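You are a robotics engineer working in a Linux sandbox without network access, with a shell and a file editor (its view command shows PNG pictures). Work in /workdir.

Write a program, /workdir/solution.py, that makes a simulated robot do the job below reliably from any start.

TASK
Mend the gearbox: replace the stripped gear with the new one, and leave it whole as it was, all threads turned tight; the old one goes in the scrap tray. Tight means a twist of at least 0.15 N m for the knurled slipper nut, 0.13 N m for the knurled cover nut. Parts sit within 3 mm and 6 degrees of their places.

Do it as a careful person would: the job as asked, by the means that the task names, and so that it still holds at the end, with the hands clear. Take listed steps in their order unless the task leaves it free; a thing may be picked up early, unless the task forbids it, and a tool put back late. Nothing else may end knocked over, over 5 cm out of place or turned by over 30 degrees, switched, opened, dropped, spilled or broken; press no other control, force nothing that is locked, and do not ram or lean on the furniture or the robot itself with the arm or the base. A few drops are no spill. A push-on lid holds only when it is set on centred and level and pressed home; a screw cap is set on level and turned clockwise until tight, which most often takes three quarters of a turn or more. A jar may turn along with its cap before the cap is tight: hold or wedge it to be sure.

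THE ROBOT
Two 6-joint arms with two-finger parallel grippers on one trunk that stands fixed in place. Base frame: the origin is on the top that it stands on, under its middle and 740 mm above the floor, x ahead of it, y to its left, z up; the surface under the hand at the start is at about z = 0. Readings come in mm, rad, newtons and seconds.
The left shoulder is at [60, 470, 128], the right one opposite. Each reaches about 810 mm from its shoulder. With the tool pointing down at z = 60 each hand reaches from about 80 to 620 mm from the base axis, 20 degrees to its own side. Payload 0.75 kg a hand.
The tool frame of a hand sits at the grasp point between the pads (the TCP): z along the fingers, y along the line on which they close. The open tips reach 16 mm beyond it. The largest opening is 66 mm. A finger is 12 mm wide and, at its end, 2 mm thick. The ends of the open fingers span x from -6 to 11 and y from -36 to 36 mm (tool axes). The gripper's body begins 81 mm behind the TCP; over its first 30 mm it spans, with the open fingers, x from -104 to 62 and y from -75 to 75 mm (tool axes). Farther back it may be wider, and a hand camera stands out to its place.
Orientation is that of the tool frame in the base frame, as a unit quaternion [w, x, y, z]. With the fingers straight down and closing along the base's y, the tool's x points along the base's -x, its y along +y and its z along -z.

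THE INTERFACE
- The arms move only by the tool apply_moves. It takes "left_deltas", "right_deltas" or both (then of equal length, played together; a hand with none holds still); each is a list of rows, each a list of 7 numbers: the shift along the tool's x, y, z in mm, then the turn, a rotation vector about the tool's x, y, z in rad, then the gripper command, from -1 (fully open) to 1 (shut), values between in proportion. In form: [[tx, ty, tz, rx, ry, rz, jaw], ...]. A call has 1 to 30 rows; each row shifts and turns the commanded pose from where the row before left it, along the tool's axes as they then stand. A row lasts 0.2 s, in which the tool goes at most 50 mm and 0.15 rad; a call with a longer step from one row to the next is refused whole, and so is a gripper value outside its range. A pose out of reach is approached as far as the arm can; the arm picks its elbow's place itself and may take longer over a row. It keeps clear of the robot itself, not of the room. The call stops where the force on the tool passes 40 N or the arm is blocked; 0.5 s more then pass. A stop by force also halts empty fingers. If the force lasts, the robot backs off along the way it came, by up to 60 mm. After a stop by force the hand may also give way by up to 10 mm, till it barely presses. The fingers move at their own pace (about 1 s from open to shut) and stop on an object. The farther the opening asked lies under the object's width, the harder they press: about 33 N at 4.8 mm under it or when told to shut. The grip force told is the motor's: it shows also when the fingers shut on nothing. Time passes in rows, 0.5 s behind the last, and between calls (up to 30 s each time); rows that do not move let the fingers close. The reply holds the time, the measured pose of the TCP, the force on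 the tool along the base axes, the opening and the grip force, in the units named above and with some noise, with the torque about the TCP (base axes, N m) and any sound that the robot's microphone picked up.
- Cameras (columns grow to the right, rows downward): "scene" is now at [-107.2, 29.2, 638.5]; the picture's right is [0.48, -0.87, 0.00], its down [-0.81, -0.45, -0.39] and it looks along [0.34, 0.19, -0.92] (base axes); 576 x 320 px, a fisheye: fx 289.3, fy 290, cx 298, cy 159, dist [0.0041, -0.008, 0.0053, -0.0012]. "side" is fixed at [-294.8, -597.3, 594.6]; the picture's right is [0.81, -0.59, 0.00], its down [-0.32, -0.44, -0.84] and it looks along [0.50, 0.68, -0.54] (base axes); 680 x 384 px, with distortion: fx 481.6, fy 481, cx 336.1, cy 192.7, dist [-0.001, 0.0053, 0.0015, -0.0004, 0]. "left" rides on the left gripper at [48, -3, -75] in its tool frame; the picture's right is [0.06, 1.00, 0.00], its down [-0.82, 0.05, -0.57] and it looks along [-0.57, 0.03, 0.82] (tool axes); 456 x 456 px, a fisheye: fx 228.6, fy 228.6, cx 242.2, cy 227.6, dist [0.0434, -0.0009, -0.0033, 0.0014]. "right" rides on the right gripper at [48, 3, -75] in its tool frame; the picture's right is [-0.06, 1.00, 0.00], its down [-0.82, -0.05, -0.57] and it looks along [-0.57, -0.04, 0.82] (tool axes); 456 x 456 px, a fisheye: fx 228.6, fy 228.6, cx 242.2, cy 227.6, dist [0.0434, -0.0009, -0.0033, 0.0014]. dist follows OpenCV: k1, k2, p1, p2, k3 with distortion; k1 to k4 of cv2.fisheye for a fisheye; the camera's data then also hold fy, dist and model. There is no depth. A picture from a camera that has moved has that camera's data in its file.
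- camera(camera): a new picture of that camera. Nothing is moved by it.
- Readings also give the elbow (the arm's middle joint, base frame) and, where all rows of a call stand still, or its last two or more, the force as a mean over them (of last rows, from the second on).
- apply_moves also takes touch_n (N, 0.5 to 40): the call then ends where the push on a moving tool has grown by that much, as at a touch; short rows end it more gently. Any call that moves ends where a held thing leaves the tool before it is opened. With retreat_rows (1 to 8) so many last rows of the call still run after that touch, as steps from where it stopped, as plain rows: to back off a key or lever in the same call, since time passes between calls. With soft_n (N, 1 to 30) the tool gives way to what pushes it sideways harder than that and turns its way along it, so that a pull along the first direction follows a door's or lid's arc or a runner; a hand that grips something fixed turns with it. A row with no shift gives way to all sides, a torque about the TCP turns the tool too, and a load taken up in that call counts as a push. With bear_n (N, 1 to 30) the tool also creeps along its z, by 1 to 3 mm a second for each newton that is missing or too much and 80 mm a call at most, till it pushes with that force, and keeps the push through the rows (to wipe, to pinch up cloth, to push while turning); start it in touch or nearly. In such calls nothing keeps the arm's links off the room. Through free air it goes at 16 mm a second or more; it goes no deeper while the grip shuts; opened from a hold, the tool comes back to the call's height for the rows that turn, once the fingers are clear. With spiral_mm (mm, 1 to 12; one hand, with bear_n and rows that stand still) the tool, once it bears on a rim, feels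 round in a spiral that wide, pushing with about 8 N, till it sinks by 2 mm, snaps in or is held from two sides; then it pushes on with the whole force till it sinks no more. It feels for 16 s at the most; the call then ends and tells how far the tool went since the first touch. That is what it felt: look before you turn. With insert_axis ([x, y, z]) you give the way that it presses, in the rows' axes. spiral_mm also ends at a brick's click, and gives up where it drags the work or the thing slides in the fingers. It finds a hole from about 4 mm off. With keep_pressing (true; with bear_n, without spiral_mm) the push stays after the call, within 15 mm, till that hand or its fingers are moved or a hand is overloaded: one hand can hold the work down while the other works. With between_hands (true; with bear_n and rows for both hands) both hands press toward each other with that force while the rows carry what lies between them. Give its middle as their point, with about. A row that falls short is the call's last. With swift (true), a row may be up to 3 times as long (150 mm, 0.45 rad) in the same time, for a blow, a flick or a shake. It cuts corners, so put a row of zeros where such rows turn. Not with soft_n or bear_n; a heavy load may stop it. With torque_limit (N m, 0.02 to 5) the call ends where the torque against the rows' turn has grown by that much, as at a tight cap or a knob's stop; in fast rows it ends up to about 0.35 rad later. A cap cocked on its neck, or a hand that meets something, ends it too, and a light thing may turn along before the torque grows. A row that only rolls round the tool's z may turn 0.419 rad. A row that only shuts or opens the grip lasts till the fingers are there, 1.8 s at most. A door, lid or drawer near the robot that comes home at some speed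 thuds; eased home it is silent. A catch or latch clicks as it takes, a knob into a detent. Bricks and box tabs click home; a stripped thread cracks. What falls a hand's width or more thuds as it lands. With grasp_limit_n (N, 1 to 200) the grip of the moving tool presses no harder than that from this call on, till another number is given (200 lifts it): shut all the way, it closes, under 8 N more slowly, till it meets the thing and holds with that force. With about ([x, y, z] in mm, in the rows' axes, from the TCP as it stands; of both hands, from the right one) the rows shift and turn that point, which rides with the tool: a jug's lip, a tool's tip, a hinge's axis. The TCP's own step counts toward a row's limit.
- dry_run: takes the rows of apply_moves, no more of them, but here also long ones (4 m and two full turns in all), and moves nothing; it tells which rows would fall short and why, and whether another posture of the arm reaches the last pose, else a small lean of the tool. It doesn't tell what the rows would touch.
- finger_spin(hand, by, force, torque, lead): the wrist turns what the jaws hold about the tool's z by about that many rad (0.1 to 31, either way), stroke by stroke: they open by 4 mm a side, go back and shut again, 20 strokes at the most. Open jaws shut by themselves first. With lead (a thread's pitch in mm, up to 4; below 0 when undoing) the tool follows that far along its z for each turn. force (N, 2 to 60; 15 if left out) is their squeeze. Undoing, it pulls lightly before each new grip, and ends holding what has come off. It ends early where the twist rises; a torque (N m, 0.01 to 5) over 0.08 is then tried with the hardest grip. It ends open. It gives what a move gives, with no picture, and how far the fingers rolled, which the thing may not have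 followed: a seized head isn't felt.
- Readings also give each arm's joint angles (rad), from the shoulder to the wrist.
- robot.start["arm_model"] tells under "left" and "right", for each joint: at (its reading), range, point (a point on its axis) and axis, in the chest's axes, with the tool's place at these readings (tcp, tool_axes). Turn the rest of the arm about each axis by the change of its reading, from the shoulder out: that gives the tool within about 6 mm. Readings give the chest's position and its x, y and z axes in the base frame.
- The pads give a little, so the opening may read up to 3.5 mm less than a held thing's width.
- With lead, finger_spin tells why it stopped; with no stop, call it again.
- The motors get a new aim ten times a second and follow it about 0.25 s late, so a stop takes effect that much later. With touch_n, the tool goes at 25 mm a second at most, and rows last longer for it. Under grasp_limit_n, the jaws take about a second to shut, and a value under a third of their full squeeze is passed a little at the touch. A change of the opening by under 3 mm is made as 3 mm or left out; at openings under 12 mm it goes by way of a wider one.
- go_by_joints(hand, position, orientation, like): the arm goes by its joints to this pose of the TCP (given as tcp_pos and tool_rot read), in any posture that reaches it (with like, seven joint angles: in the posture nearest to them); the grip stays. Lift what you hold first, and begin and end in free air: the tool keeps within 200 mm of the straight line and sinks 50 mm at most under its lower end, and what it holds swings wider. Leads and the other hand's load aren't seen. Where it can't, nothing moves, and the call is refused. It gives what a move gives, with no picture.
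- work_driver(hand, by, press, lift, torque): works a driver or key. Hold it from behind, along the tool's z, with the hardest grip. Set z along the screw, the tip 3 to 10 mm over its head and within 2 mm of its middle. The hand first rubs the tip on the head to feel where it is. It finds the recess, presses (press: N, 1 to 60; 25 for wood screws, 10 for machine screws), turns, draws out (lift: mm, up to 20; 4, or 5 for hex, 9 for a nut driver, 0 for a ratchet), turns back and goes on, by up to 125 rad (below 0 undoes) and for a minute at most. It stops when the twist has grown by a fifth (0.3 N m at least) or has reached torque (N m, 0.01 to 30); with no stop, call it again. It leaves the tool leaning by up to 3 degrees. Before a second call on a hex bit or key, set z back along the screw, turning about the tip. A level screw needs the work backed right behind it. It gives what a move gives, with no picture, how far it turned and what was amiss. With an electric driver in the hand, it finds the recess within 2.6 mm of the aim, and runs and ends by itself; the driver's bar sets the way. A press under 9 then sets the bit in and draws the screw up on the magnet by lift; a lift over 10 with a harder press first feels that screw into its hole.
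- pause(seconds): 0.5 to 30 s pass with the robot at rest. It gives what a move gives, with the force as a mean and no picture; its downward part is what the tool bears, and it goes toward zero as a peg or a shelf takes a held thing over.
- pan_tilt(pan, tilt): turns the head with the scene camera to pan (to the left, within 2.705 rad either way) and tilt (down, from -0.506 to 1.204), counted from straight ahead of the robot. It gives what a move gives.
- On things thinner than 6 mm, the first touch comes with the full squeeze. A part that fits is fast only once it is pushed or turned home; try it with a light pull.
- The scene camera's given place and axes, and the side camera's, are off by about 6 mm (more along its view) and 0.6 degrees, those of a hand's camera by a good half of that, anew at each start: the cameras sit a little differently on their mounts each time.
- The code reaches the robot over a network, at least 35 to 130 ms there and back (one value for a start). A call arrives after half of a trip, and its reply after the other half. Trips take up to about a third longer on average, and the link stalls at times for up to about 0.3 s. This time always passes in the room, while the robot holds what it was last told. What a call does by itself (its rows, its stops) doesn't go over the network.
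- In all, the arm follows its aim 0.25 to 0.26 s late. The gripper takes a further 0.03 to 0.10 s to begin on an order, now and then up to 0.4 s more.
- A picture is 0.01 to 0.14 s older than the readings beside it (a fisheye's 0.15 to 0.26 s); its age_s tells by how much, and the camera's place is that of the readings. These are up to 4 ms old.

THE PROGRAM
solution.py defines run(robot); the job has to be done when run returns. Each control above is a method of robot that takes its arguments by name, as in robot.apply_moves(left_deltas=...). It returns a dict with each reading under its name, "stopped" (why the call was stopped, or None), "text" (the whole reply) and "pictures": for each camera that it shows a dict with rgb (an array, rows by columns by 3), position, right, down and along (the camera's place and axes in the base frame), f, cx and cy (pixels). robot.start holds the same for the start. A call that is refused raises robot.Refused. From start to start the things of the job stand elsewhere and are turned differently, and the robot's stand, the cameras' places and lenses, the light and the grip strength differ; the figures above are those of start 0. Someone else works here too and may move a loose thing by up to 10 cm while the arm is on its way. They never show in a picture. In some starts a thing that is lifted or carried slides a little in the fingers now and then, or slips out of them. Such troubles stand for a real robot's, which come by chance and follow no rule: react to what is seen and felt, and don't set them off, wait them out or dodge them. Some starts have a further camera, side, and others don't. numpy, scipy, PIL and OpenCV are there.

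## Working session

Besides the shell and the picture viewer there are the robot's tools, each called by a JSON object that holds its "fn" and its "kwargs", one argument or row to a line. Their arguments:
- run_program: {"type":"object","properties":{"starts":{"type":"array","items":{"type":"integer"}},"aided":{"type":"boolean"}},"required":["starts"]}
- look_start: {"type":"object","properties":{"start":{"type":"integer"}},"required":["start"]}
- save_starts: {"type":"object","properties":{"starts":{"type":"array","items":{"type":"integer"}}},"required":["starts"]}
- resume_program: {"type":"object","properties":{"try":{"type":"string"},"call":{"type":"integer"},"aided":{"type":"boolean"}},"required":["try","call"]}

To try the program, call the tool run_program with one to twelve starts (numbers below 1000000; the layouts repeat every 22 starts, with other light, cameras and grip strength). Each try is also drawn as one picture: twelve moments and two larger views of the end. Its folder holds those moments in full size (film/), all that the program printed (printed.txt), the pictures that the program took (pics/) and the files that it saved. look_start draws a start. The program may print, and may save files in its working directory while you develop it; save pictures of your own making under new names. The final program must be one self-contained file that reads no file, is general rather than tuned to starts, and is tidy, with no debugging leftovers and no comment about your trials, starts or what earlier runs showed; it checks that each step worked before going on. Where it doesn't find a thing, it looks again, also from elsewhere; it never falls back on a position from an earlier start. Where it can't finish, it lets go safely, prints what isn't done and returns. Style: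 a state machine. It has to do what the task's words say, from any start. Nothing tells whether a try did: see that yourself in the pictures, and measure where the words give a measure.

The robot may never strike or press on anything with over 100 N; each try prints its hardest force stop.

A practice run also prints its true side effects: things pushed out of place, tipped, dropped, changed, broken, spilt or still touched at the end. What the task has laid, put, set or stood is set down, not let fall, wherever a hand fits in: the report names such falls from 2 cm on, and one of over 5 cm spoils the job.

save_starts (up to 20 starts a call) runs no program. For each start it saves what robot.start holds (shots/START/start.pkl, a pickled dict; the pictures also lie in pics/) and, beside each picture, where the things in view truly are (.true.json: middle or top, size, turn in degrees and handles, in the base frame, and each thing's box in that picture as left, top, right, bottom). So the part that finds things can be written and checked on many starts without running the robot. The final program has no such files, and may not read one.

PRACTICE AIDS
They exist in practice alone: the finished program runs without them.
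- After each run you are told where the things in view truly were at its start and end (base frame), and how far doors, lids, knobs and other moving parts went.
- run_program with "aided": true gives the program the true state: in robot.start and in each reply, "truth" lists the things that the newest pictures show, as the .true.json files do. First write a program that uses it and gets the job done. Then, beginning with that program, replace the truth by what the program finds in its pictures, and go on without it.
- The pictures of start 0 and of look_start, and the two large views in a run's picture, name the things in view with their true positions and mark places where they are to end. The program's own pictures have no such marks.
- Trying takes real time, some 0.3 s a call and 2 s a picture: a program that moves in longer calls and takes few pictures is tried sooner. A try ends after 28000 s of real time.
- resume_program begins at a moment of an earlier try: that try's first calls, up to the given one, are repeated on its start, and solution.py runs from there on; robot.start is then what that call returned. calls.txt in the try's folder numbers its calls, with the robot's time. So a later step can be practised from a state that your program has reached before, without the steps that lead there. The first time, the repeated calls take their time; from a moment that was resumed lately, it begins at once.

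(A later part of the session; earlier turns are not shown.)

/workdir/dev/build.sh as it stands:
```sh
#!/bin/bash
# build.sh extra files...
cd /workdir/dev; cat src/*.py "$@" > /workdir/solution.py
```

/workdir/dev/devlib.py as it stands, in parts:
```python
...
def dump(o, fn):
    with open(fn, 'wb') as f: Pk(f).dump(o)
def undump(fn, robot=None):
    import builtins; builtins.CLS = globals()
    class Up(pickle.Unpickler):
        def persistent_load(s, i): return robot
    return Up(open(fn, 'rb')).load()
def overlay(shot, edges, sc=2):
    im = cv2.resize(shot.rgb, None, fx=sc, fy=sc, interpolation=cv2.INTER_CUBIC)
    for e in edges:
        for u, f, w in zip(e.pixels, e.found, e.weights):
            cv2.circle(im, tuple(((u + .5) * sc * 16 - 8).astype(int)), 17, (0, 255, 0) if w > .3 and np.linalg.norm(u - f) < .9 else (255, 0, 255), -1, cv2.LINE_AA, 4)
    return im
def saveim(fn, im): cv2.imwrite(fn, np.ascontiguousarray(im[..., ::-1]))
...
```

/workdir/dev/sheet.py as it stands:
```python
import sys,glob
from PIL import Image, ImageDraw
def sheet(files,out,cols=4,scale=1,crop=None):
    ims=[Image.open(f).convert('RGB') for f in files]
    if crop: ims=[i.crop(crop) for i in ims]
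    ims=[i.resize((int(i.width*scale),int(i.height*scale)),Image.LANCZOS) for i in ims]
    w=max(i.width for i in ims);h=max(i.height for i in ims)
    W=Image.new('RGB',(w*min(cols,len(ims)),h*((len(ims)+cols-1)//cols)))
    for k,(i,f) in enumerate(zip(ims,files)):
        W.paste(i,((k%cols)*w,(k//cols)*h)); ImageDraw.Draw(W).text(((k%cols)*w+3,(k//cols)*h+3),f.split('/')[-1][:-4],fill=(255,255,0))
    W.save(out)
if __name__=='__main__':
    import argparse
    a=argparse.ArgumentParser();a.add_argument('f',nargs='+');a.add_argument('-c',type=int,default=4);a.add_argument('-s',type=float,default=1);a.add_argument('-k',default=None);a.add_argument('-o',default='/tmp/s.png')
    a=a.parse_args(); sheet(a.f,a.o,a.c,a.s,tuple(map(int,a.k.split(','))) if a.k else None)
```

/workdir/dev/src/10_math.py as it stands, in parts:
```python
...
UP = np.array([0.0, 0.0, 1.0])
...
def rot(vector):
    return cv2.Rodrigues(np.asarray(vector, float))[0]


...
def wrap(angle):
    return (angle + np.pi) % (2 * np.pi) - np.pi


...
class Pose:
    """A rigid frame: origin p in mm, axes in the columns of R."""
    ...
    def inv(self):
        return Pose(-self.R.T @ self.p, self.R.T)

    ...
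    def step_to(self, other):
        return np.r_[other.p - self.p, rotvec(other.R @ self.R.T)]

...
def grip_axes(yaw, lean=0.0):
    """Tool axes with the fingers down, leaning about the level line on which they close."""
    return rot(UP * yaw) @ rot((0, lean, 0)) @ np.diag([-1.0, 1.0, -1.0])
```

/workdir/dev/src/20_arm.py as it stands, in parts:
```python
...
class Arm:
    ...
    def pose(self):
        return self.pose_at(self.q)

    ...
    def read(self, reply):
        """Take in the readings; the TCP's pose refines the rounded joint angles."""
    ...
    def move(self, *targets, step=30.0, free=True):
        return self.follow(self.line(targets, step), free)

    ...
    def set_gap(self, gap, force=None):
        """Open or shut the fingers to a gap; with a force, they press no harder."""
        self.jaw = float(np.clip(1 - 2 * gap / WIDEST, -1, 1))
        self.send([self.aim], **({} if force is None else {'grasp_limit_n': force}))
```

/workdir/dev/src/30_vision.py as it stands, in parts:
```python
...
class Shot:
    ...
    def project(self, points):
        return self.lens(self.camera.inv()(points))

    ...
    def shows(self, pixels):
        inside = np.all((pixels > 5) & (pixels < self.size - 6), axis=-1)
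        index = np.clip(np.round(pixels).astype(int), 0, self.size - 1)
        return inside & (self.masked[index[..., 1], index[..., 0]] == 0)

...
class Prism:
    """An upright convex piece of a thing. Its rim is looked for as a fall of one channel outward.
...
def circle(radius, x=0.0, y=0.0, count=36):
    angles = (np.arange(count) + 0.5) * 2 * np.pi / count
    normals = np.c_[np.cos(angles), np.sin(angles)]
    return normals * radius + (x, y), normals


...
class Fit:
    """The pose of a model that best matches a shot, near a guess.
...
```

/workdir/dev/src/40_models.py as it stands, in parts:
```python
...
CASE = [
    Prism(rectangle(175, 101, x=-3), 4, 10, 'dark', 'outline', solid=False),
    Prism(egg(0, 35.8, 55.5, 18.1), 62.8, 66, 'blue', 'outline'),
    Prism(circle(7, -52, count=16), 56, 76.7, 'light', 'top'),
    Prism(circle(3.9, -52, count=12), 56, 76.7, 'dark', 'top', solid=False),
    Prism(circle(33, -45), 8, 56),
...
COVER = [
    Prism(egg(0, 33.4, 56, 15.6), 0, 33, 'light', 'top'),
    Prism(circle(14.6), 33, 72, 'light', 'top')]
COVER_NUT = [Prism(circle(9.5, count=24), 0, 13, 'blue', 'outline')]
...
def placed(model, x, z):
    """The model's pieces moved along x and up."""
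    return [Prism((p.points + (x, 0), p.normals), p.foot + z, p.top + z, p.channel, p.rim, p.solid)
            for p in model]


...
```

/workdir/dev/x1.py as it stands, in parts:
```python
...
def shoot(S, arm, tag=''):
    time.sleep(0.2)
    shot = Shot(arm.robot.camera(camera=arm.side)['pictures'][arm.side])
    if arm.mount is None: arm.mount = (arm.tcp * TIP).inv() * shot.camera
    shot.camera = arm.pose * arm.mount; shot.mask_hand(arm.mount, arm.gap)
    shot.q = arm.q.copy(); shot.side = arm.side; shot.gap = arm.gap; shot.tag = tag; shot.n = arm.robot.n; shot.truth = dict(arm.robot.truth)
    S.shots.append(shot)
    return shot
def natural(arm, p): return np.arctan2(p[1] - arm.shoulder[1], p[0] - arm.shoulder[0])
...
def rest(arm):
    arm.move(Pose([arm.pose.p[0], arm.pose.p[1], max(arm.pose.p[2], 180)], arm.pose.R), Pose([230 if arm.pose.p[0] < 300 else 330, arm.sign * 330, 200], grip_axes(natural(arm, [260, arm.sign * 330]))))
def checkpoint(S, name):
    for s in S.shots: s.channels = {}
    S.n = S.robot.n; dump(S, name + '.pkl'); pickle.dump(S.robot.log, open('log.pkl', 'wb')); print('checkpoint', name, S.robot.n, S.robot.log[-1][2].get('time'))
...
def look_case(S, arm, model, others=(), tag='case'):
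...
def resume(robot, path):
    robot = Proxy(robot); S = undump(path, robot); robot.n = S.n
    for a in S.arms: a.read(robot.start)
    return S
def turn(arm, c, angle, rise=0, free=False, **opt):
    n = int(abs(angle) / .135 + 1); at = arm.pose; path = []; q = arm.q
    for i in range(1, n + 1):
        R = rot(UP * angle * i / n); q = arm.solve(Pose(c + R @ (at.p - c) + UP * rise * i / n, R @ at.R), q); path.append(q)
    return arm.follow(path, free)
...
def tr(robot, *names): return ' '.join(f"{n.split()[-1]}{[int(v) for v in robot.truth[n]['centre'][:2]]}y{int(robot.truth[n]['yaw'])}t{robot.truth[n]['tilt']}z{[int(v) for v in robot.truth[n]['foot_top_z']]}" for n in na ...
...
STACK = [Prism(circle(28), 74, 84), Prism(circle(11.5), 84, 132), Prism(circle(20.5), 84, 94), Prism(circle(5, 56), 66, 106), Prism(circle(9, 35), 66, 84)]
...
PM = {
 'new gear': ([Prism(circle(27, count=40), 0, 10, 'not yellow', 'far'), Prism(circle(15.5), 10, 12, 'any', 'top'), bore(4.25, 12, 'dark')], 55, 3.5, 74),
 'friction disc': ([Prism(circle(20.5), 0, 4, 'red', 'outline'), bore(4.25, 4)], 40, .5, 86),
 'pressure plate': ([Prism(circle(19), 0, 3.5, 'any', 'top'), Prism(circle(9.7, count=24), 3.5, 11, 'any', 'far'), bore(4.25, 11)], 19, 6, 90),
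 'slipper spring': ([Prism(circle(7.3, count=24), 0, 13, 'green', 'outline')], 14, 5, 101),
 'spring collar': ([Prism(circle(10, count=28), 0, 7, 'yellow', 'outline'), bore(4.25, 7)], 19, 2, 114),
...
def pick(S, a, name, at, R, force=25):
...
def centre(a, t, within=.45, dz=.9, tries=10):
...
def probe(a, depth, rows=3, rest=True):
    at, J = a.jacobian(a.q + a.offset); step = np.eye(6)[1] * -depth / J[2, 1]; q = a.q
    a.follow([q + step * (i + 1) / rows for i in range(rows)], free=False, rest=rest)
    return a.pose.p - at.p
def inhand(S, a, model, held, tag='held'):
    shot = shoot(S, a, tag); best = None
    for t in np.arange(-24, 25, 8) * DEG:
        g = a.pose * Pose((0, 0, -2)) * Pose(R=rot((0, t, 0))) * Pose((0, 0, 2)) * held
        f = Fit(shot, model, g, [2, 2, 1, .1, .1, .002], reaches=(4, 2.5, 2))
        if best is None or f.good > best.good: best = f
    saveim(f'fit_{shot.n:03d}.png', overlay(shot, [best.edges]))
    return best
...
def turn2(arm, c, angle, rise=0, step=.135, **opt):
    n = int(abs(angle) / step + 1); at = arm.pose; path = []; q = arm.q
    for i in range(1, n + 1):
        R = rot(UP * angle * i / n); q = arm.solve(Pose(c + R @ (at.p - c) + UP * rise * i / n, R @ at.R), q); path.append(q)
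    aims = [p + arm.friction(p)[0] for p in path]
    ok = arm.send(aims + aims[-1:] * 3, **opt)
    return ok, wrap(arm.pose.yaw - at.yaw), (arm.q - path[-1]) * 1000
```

View /tmp/s.png

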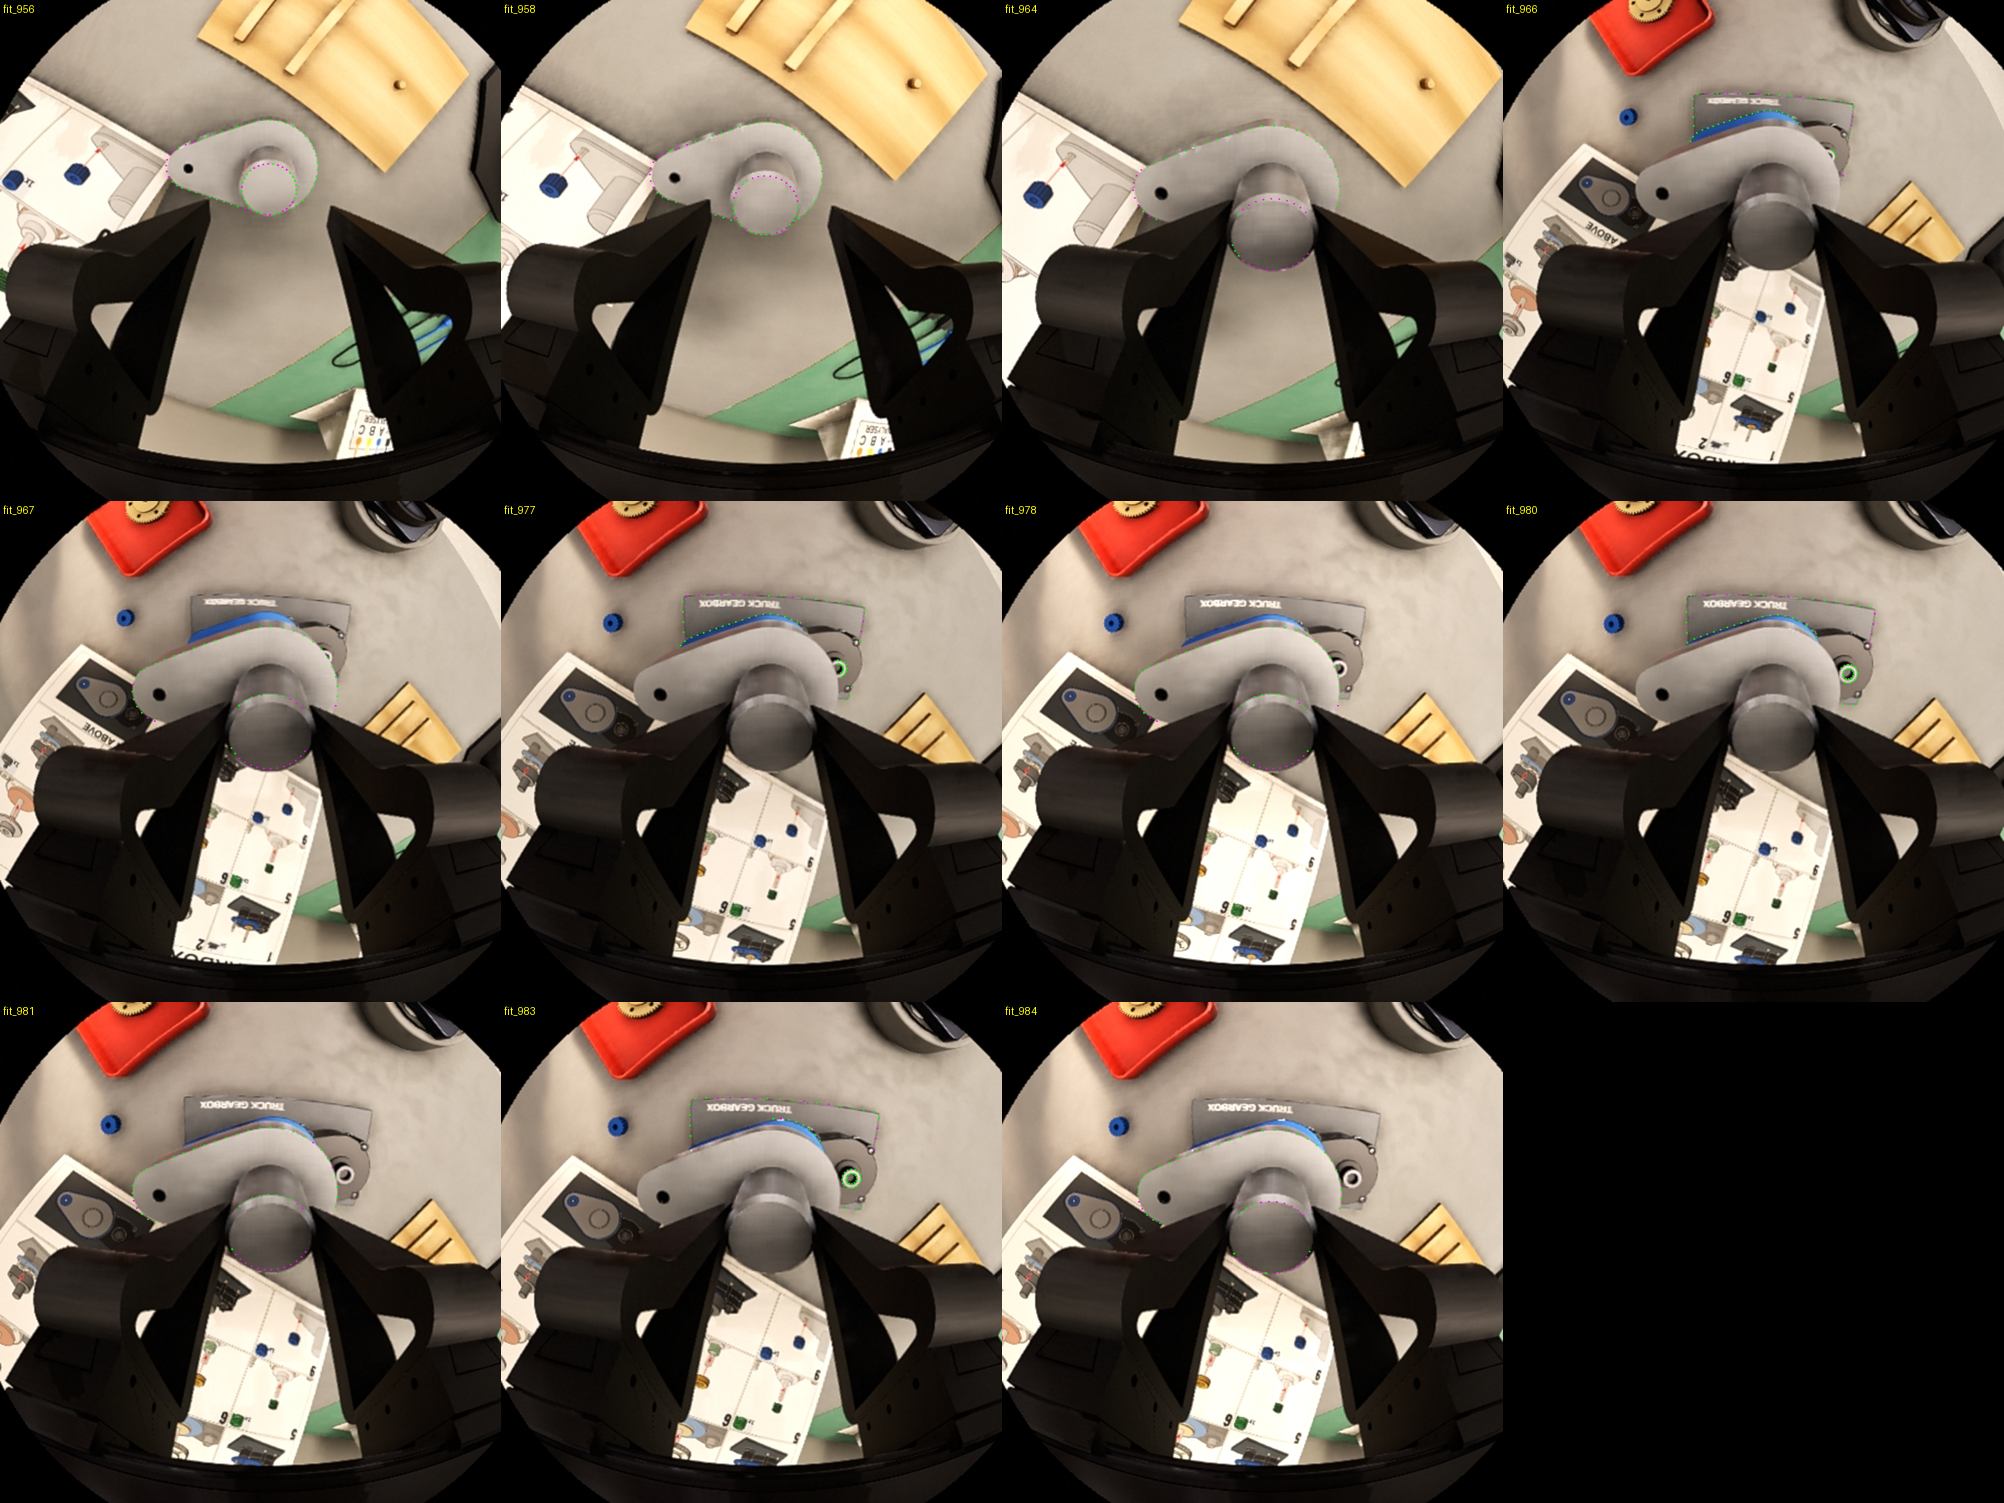

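```bash
cd /workdir/dev; cat > m.py <<'EOF'
def run(robot):
    S = resume(robot, '/workdir/runs/028_start21/coverover.pkl'); robot = S.robot; a, r = S.arms; S.shots = []
    name = 'clutch cover'; held = S.held
    M = placed([COVER[0], Prism(circle(16.5), 33, 72), Prism(circle(3.5, 56, count=20), 0, 33, 'dark', 'top', solid=False)], 0, -33)
    held = held * Pose((0, 0, 33))
    def target(z, d=0, yaw=0):
        c = S.places['case'] * Pose((0, 0, z + 33)); R = rot(UP * (yaw + wrap(c.yaw - (a.pose * held).yaw))) @ R0
        R = rot(UP * (yaw + wrap(c.yaw - (Pose(R=R0) * held).yaw))) @ R0
        return Pose(c.p + d - R @ held.p, R)
    R0 = grip_axes(a.pose.yaw - np.pi)
    def look():
        nonlocal held
        shot = look_case(S, a, CASE + STACK[:3], [(M, a.pose * held)]); f = Fit(shot, M, a.pose * held, [2, 2, .5, .02, .02, .03]); saveim(f'cov_{shot.n}.png', overlay(shot, [f.edges]))
        print('  held', held.step_to(a.pose.inv() * f.pose) * [1, 1, 1, 57, 57, 57], f.good, f.count); held = a.pose.inv() * f.pose
    look(); a.move(target(112), step=5); look()
    for gate in (101, 82):
        for k in range(4):
            a.move(target(gate + 5), step=4, free=False); n = centre(a, target(gate + 3), .6, tries=6); e = target(gate).step_to(a.pose) * [1, 1, 1, 57, 57, 57]
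            mv = probe(a, 7); mv2 = probe(a, 7); look(); print(gate, n, e, mv, mv2, tr(robot, name))
            if e[2] + mv[2] + mv2[2] < -4: break
    a.move(target(70), step=3, free=False)
    for i in range(2):
        mv = probe(a, 7); look(); print(mv, target(66).step_to(a.pose) * [1, 1, 1, 57, 57, 57], tr(robot, name, 'gearbox case'))
    a.set_gap(50); a.move(Pose([*a.pose.p[:2], 170], a.pose.R), step=8); shoot(S, a, 'cover on'); print(tr(robot, name, 'gearbox case'))
    checkpoint(S, 'coveron')
EOF
./build.sh devlib.py x1.py m.py
```

```text
(no output)
```

{"fn": "resume_program", "kwargs": {
  "try": "028_start21",
  "call": 975,
  "aided": true
}}

```text
start 21: the program ran to its end; ended at 1751 s after 31 calls; force stops 0; side effects: none; picture: runs/029_start21/film.png
truly, at the start (base frame, mm): gearbox case middle [206.0, 8.0, 65.0], turned -52.0 degrees; new gear middle [174.0, 315.0, 12.0], turned -87.0 degrees; clutch cover middle [219.0, -9.0, 102.0], turned -52.0 degrees; knurled cover nut middle [242.0, -38.0, 105.0], turned -52.0 degrees; scrap tray top [156.0, -211.0, 4.0], turned -112.0 degrees; leaflet middle [431.0, 18.0, 133.0], turned -88.0 degrees; scrap tray middle [156.0, -211.0, 14.0], turned -112.0 degrees; ribbed board middle [177.0, 267.0, 7.0], turned -87.0 degrees
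truly, at the end (base frame, mm): gearbox case middle [204.0, 5.0, 65.0], turned -54.0 degrees; new gear middle [206.0, 2.0, 80.0], turned -76.0 degrees; friction disc middle [206.0, 2.0, 88.0], turned -69.0 degrees; pressure plate middle [206.0, 2.0, 95.0], turned -70.0 degrees; slipper spring middle [206.0, 2.0, 107.0], turned -60.0 degrees; spring collar middle [205.0, 2.0, 117.0], turned -61.0 degrees; clutch cover middle [217.0, -14.0, 102.0], turned -54.0 degrees; knurled slipper nut middle [205.0, 2.0, 126.0], turned -77.0 degrees; knurled cover nut middle [279.0, -151.0, 7.0], turned -19.0 degrees; stripped gear middle [150.0, -204.0, 10.0], turned -111.0 degrees; scrap tray top [156.0, -211.0, 4.0], turned -112.0 degrees; leaflet middle [433.0, 16.0, 133.0], turned -88.0 degrees; scrap tray middle [156.0, -211.0, 14.0], turned -112.0 degrees; ribbed board middle [176.0, 267.0, 7.0], turned -87.0 degrees
look left [ 0.33 -0.19 -0.02  0.02] z -0.01 tilt 0.21 47 55
  held [-0.04 -0.01  0.11 -0.48  0.16 -0.46] 45 53
look left [ 0.45 -0.13 -0.03  0.06] z -0.05 tilt 0.18 55 65
  held [ 0.03 -0.02  0.06 -0.23  0.25 -0.1 ] 43 53
look left [ 0.22 -0.19 -0.05  0.2 ] z -0.09 tilt 0.2 58 70
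  held [-0.08 -0.03  0.06 -0.12  0.38 -0.03] 42 53
101 6 [ 0.92 -0.05  1.46  0.18  0.14  0.31] [ 0.02  0.12 -9.61] [ 0.29 -0.7  -7.12] cover[218, -13]y-54t2z[84, 159]
look left [ 0.11 -0.07 -0.03  0.07] z -0.13 tilt 0.19 60 73
  held [0.05 0.05 0.03 0.2  0.02 0.19] 40 53
82 6 [-0.81  1.47  2.9   0.04  0.09  0.2 ] [ 1.05 -0.58 -6.3 ] [-0.07 -0.36 -6.55] cover[217, -12]y-54t1z[71, 146]
look left [-0.35 -0.07  0.02 -0.31] z -0.11 tilt 0.23 62 72
  held [-0.01 -0.1   0.02  0.17 -0.03  0.09] 39 53
[ 0.14 -1.67 -1.83] [ 0.27 -0.95 -0.43  0.11  0.1   0.36] cover[217, -14]y-54t0z[66, 138] case[204, 5]y-54t0z[0, 131]
look left [-0.06 -0.02 -0.01 -0.03] z -0.12 tilt 0.24 63 72
  held [-0.03  0.02  0.04  0.23  0.    0.1 ] 39 53
[-0.08 -0.01 -0.1 ] [ 0.26 -0.91 -0.56  0.18  0.13  0.29] cover[217, -14]y-54t0z[66, 138] case[204, 5]y-54t0z[0, 131]
cover[217, -14]y-54t0z[66, 138] case[204, 5]y-54t0z[0, 131]
checkpoint coveron 1006 None
```

```bash
cd /workdir/dev; cat > m.py <<'EOF'
def run(robot):
    S = resume(robot, '/workdir/runs/029_start21/coveron.pkl'); robot = S.robot; l, a = S.arms; S.shots = []
    rest(l)
    name = 'knurled cover nut'; model, width, depth, seat = PM[name]; M = CASE + placed(COVER, 0, 66)
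    G = S.places['case']; y0 = natural(a, G((56, 0, 0))) + 2.7; R = grip_axes(y0)
    a.move(Pose([279, -151, 170], grip_axes(natural(a, (279, -151)) + 1.3)))
    held = pick(S, a, name, (279, -151, 0), R)
    def target(z, d=0): return Pose(S.places['case']((56, 0, z)) - R @ held.p + d, R)
    a.set_gap(0, 200)
    a.move(Pose([*a.pose.p[:2], 170], a.pose.R), Pose([*target(106).p[:2], 170], R), target(142))
    look_case(S, a, M, [(model, a.pose * held)]); a.move(target(118), step=5); look_case(S, a, M, [(model, a.pose * held)])
    a.move(target(112), step=3); n = centre(a, target(111), .6); e0 = target(106).step_to(a.pose)[:3]
    mv = probe(a, 7); mv2 = probe(a, 5); print(n, e0, mv, mv2); h = inhand(S, a, model, held); print(tr(robot, name))
    checkpoint(S, 'bluetip')
    z = 106; a.set_gap(0, 20)
    for k in range(10):
        c = S.places['case']((56, 0, z)); t0 = a.reply['time']
        res = turn2(a, c, -5.4, -1.2 if k == 0 else -.86, torque_limit=.08); z -= .86; T = a.reply['left_torque']
        shoot(S, a, 'turned'); print(k, res[:2], a.reply['right_torque'], a.reply['right_force'], tr(robot, name, 'gearbox case'))
        if not res[0]: break
        a.set_gap(width + 9); turn(a, c, 5.4, 0, True)
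        look_case(S, a, M + placed(COVER_NUT, 56, z)); c = S.places['case']((56, 0, z))
        n = centre(a, Pose(c + UP * 4, R), .8); a.set_gap(0, 20); print('   ', n, a.reply['time'] - t0)
    checkpoint(S, 'bluestop'); a.set_gap(0, 200)
    for k in range(8):
        y = a.pose.yaw; res = turn2(a, c, -.1, 0, step=.03); T = a.reply['right_torque'][2]; shoot(S, a, 'more')
        print(k, round(res[1], 3), res[2][5].round(), T, a.reply['right_finger_force'], tr(robot, name, 'clutch cover'))
EOF
./build.sh devlib.py x1.py m.py
```

```text
(no output)
```

{"fn": "resume_program", "kwargs": {
  "try": "029_start21",
  "call": 1006,
  "aided": true
}}

```text
start 21: the program ran to its end; ended at 2020 s after 110 calls; force stops 0; side effects: cover nut is still touched; picture: runs/030_start21/film.png
truly, at the start (base frame, mm): gearbox case middle [206.0, 8.0, 65.0], turned -52.0 degrees; new gear middle [174.0, 315.0, 12.0], turned -87.0 degrees; clutch cover middle [219.0, -9.0, 102.0], turned -52.0 degrees; knurled cover nut middle [242.0, -38.0, 105.0], turned -52.0 degrees; scrap tray top [156.0, -211.0, 4.0], turned -112.0 degrees; leaflet middle [431.0, 18.0, 133.0], turned -88.0 degrees; scrap tray middle [156.0, -211.0, 14.0], turned -112.0 degrees; ribbed board middle [177.0, 267.0, 7.0], turned -87.0 degrees
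truly, at the end (base frame, mm): gearbox case middle [200.0, -10.0, 65.0], turned -63.0 degrees; new gear middle [202.0, -13.0, 80.0], turned -84.0 degrees; friction disc middle [202.0, -13.0, 88.0], turned -77.0 degrees; pressure plate middle [202.0, -13.0, 95.0], turned -78.0 degrees; slipper spring middle [202.0, -13.0, 107.0], turned -68.0 degrees; spring collar middle [202.0, -13.0, 117.0], turned -69.0 degrees; clutch cover middle [211.0, -30.0, 102.0], turned -62.0 degrees; knurled cover nut middle [227.0, -62.0, 105.0], turned -50.0 degrees; stripped gear middle [150.0, -204.0, 10.0], turned -111.0 degrees; scrap tray top [156.0, -211.0, 4.0], turned -112.0 degrees; scrap tray middle [156.0, -211.0, 14.0], turned -112.0 degrees; leaflet middle [433.0, 16.0, 133.0], turned -88.0 degrees; ribbed board middle [176.0, 267.0, 7.0], turned -87.0 degrees; sensor plug middle [285.0, 535.0, 6.0], turned 90.0 degrees; sensor plug middle [285.0, 577.0, 6.0], turned 90.0 degrees; sensor lead middle [388.0, 556.0, 3.0]
0.32 77 121
    1 26.0
1 (True, np.float64(0.8902367312397432)) [-0.32, 0.21, 0.06] [0.3, 1.1, 2.6] nut[234, -49]y80t0z[103, 116] case[202, 1]y-57t0z[0, 131]
look right [-0.98 -2.12 -0.18 -1.46] z -0.23 tilt 0.46 83 125
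    2 29.09999999999991
2 (True, np.float64(0.8861589927471742)) [-0.28, 0.24, 0.03] [3.6, 5.6, 4.6] nut[232, -51]y137t0z[102, 115] case[201, -1]y-58t0z[0, 131]
look right [-0.13 -2.15  0.03 -1.19] z -0.2 tilt 0.38 78 126
    3 31.200000000000045
3 (True, np.float64(0.8905928370018783)) [-0.25, 0.14, 0.05] [0.6, -0.7, 0.0] nut[231, -53]y-163t0z[102, 115] case[201, -3]y-59t0z[0, 131]
look right [-1.07 -1.26  0.07 -1.1 ] z -0.14 tilt 0.34 81 125
    2 30.100000000000136
4 (True, np.float64(0.8849187303807415)) [-0.23, 0.1, 0.02] [1.7, -2.6, 0.5] nut[231, -56]y-103t0z[101, 114] case[201, -5]y-60t0z[0, 131]
look right [ 0.7  -2.39 -0.07 -0.51] z -0.2 tilt 0.41 84 126
    2 32.299999999999955
5 (True, np.float64(0.8911361362490533)) [-0.32, 0.14, 0.05] [0.8, 0.5, 2.3] nut[230, -58]y-42t0z[100, 113] case[201, -7]y-61t0z[0, 131]
look right [-0.12 -2.15 -0.01 -0.82] z -0.21 tilt 0.4 82 125
    1 28.5
6 (True, np.float64(0.8899380074124146)) [-0.3, 0.16, 0.03] [0.2, -0.1, 6.3] nut[228, -61]y18t0z[99, 112] case[201, -9]y-62t0z[0, 131]
look right [-0.56 -2.17 -0.   -1.5 ] z -0.21 tilt 0.4 78 127
    1 28.09999999999991
  !! 1098 apply_moves stopped in row 8 (right hand): the torque grew by the amount asked; the commanded pose is now the measured one ['stops so far: 1, the hardest at 40 N', 'stopped in row 8 (right hand): the torque grew by the amount asked; the commanded pose is now the measured one']
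7 (False, np.float64(-0.9376119889268266)) [-0.02, 0.05, -0.09] [1.4, 2.9, 2.2] nut[228, -62]y-28t0z[99, 112] case[200, -10]y-63t0z[0, 131]
checkpoint bluestop 1099 None
0 -0.074 -25.0 0.12 32.4 nut[228, -62]y-32t0z[99, 112] cover[211, -30]y-62t0z[66, 138]
1 -0.074 -25.0 0.11 32.1 nut[227, -62]y-36t0z[99, 112] cover[211, -30]y-62t0z[66, 138]
2 -0.069 -32.0 0.19 31.9 nut[227, -62]y-39t0z[99, 112] cover[211, -30]y-62t0z[66, 138]
3 -0.065 -34.0 0.14 32.0 nut[227, -62]y-42t0z[99, 112] cover[211, -30]y-62t0z[66, 138]
4 -0.066 -33.0 0.23 31.8 nut[227, -62]y-45t0z[99, 112] cover[211, -30]y-62t0z[66, 138]
5 -0.059 -40.0 0.24 32.5 nut[227, -62]y-47t0z[99, 112] cover[211, -30]y-62t0z[66, 138]
6 -0.056 -42.0 0.28 31.8 nut[227, -62]y-49t0z[99, 112] cover[211, -30]y-62t0z[66, 138]
7 -0.055 -45.0 0.23 32.3 nut[227, -62]y-50t0z[99, 112] cover[211, -30]y-62t0z[66, 138]
```

```bash
cd /workdir/runs/030_start21; grep -v '^look' printed.txt | head -24 | cut -c1-200;  python ../../dev/sheet.py -c 3 -s 1.1 ../../shots/{5,7,11,13,9,18}/pics/000_scene.png
```

```text
pick knurled cover nut 27 31 20 38 far-near [0.2  0.24 0.03] miss [-0.88 -0.98 -0.21] gap 19.2 held [-2.44 -0.14  4.59] exp [-2.71 -0.75  4.38] tilt 0.4 nut[279, -151]y-20t0z[14, 28]
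2 [0.24 0.34 5.34] [-0.72  0.34 -5.89] [-0.03  0.47 -1.17]
nut[238, -43]y-19t0z[105, 118]
checkpoint bluetip 1028 None
0 (True, np.float64(0.8856786158957686)) [0.24, -0.02, 0.02] [-3.7, -9.5, -5.3] nut[236, -46]y33t0z[104, 117] case[203, 3]y-56t0z[0, 131]
    1 26.0
1 (True, np.float64(0.8902367312397432)) [-0.32, 0.21, 0.06] [0.3, 1.1, 2.6] nut[234, -49]y80t0z[103, 116] case[202, 1]y-57t0z[0, 131]
    2 29.09999999999991
2 (True, np.float64(0.8861589927471742)) [-0.28, 0.24, 0.03] [3.6, 5.6, 4.6] nut[232, -51]y137t0z[102, 115] case[201, -1]y-58t0z[0, 131]
    3 31.200000000000045
3 (True, np.float64(0.8905928370018783)) [-0.25, 0.14, 0.05] [0.6, -0.7, 0.0] nut[231, -53]y-163t0z[102, 115] case[201, -3]y-59t0z[0, 131]
    2 30.100000000000136
4 (True, np.float64(0.8849187303807415)) [-0.23, 0.1, 0.02] [1.7, -2.6, 0.5] nut[231, -56]y-103t0z[101, 114] case[201, -5]y-60t0z[0, 131]
    2 32.299999999999955
5 (True, np.float64(0.8911361362490533)) [-0.32, 0.14, 0.05] [0.8, 0.5, 2.3] nut[230, -58]y-42t0z[100, 113] case[201, -7]y-61t0z[0, 131]
    1 28.5
6 (True, np.float64(0.8899380074124146)) [-0.3, 0.16, 0.03] [0.2, -0.1, 6.3] nut[228, -61]y18t0z[99, 112] case[201, -9]y-62t0z[0, 131]
    1 28.09999999999991
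  !! 1098 apply_moves stopped in row 8 (right hand): the torque grew by the amount asked; the commanded pose is now the measured one ['stops so far: 1, the hardest at 40 N', 'stopped in row 8 (right h
7 (False, np.float64(-0.9376119889268266)) [-0.02, 0.05, -0.09] [1.4, 2.9, 2.2] nut[228, -62]y-28t0z[99, 112] case[200, -10]y-63t0z[0, 131]
checkpoint bluestop 1099 None
0 -0.074 -25.0 0.12 32.4 nut[228, -62]y-32t0z[99, 112] cover[211, -30]y-62t0z[66, 138]
1 -0.074 -25.0 0.11 32.1 nut[227, -62]y-36t0z[99, 112] cover[211, -30]y-62t0z[66, 138]
2 -0.069 -32.0 0.19 31.9 nut[227, -62]y-39t0z[99, 112] cover[211, -30]y-62t0z[66, 138]
```

View /tmp/s.png

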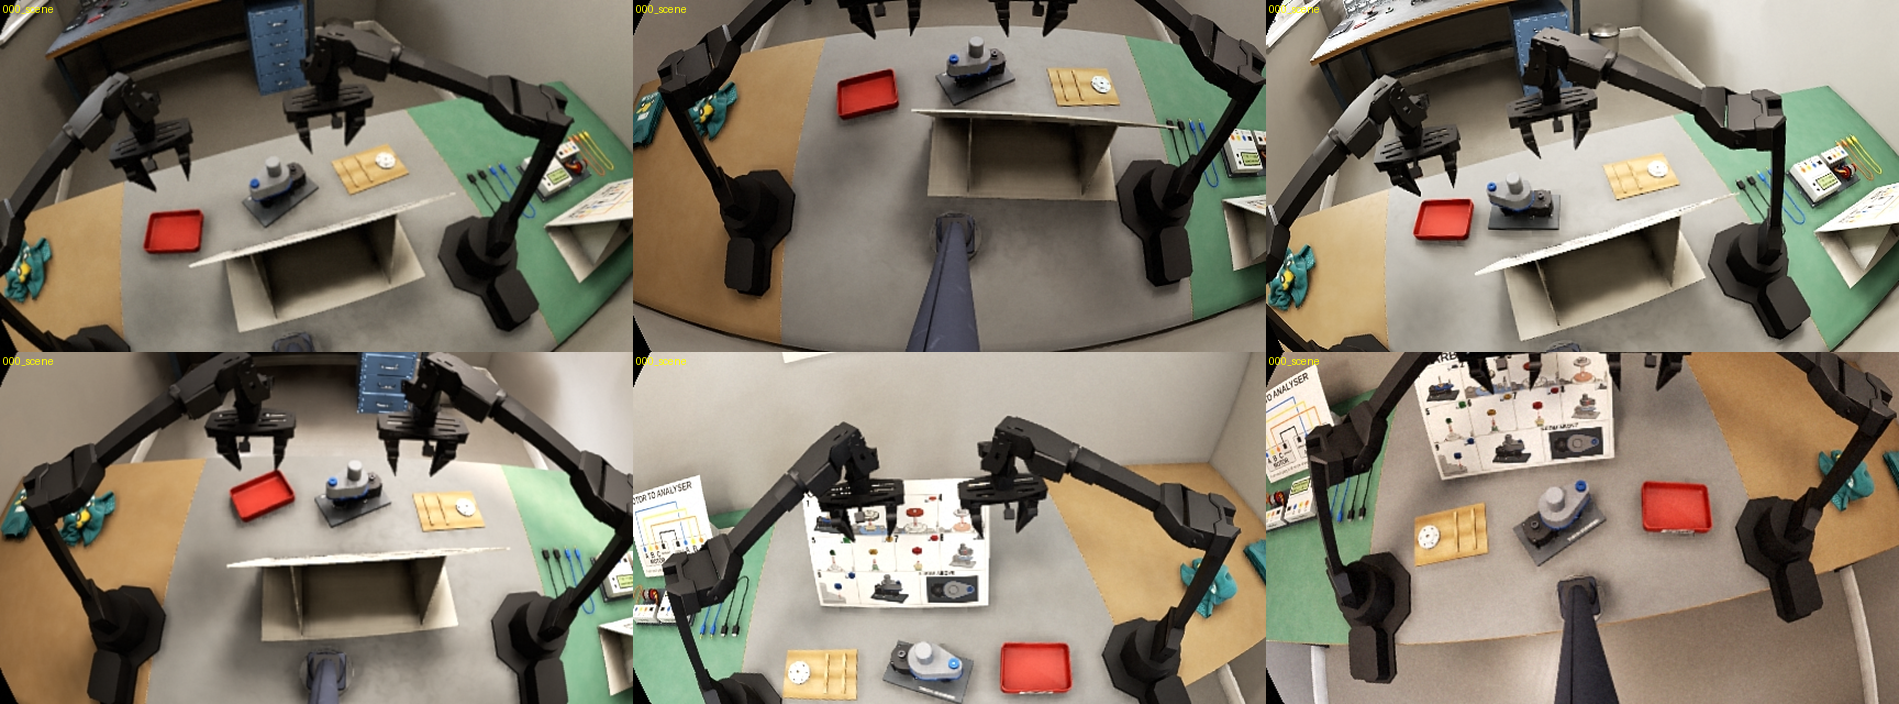

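```bash
cd /workdir/dev; cat > lib.py <<'EOF'
import glob
_g = globals()
for _f in sorted(glob.glob('/workdir/dev/src/*.py')) + ['/workdir/dev/devlib.py']: exec(compile(open(_f).read(), _f, 'exec'), _g)
EOF
cp -r src src_old; cat > pm0.py <<'EOF'
exec(open('lib.py').read()); exec(open('x1.py').read())
shots = []
for f in ('018_start21/collaroff', '019_start21/plateoff', '020_start21/gearover', '024_start21/collaron', '025_start21/red6', '030_start21/bluestop'):
    S = undump('/workdir/runs/' + f + '.pkl')
    have = {(s.n, s.tag) for s in shots}
    shots += [s for s in S.shots if (s.n, s.tag) not in have]
dump(shots, '/tmp/shots21.pkl')
print([(s.n, s.tag) for s in shots if s.tag not in ('survey', 'fingers', 'case', 'held', 'turned', 'nut')])
tiles = []
def crop(s, p, r=22):
    u = s.project(np.array(p, float)); k = 240 / (2 * r * 228 / np.linalg.norm(s.camera.p - p))
    M = np.array([[k, 0, 120 - k * u[0]], [0, k, 120 - k * u[1]]]); return cv2.warpAffine(s.rgb, M, (240, 240), flags=cv2.INTER_CUBIC)
for name in ('slipper spring', 'spring collar', 'knurled slipper nut', 'knurled cover nut', 'pressure plate'):
    c = []
    for s in shots:
        t = s.truth.get(name)
        if not t: continue
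        p = np.array(t['centre']); d = p - s.camera.p; u = s.project(p)
        if s.shows(u[None])[0] and np.linalg.norm(d) < 190 and p[2] < 20: c.append((d[2] / np.linalg.norm(d), s, p))
    c.sort(key=lambda v: -v[0])
    tiles.append(np.hstack([crop(c[i][1], c[i][2], 24 if 'plate' in name else 16) for i in np.linspace(0, len(c) - 1, 6).astype(int)]))
saveim('/tmp/s.png', np.vstack(tiles))
EOF
python pm0.py
```

```text
[(58, 'at nut'), (181, 'off'), (183, 'off'), (191, 'nut held'), (195, 'nut parked'), (208, 'at cover'), (210, 'cover held'), (212, 'cover lift'), (214, 'cover lift'), (216, 'cover lift'), (218, 'cover lift'), (220, 'cover lift'), (224, 'under'), (226, 'under'), (236, 'cover parked'), (240, 'stack'), (242, 'stack'), (244, 'stack'), (246, 'stack'), (248, 'stack'), (250, 'stack'), (252, 'stack'), (257, 'red'), (259, 'red'), (269, 'red'), (279, 'red'), (289, 'red'), (299, 'red'), (308, 'red'), (318, 'red'), (328, 'red'), (338, 'red'), (346, 'off'), (348, 'off'), (353, 'red'), (362, 'red'), (372, 'red'), (381, 'red'), (389, 'off'), (391, 'off'), (393, 'knurled slipper nut held'), (398, 'knurled slipper nut parked'), (402, 'spring collar before'), (408, 'spring collar at'), (411, 'spring collar lifted'), (413, 'spring collar off'), (415, 'spring collar held'), (420, 'spring collar parked'), (424, 'slipper spring before'), (428, 'slipper spring at'), (431, 'slipper spring lifted'), (433, 'slipper spring off'), (435, 'slipper spring held'), (440, 'slipper spring parked'), (444, 'pressure plate before'), (448, 'pressure plate at'), (451, 'pressure plate lifted'), (453, 'pressure plate off'), (455, 'pressure plate held'), (460, 'pressure plate parked'), (464, 'friction disc before'), (467, 'friction disc at'), (470, 'friction disc lifted'), (472, 'friction disc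 off'), (474, 'friction disc held'), (479, 'friction disc parked'), (484, 'stripped gear before'), (490, 'stripped gear at'), (493, 'stripped gear lifted'), (495, 'stripped gear off'), (497, 'stripped gear held'), (502, 'stripped gear parked'), (508, 'bare'), (510, 'bare'), (512, 'bare'), (514, 'bare'), (516, 'bare'), (521, 'new gear far'), (523, 'new gear near'), (527, 'new gear held'), (679, 'friction disc far'), (681, 'friction disc near'), (685, 'friction disc held'), (696, 'friction disc seated'), (699, 'friction disc left'), (702, 'pressure plate far'), (704, 'pressure plate near'), (708, 'pressure plate held'), (723, 'pressure plate seated'), (726, 'pressure plate left'), (729, 'slipper spring far'), (731, 'slipper spring near'), (735, 'slipper spring held'), (762, 'slipper spring seated'), (765, 'slipper spring left'), (768, 'spring collar far'), (770, 'spring collar near'), (774, 'spring collar held'), (793, 'spring collar seated'), (796, 'spring collar left'), (799, 'knurled slipper nut far'), (801, 'knurled slipper nut near'), (805, 'knurled slipper nut held'), (1011, 'knurled cover nut far'), (1013, 'knurled cover nut near'), (1017, 'knurled cover nut held')]
```

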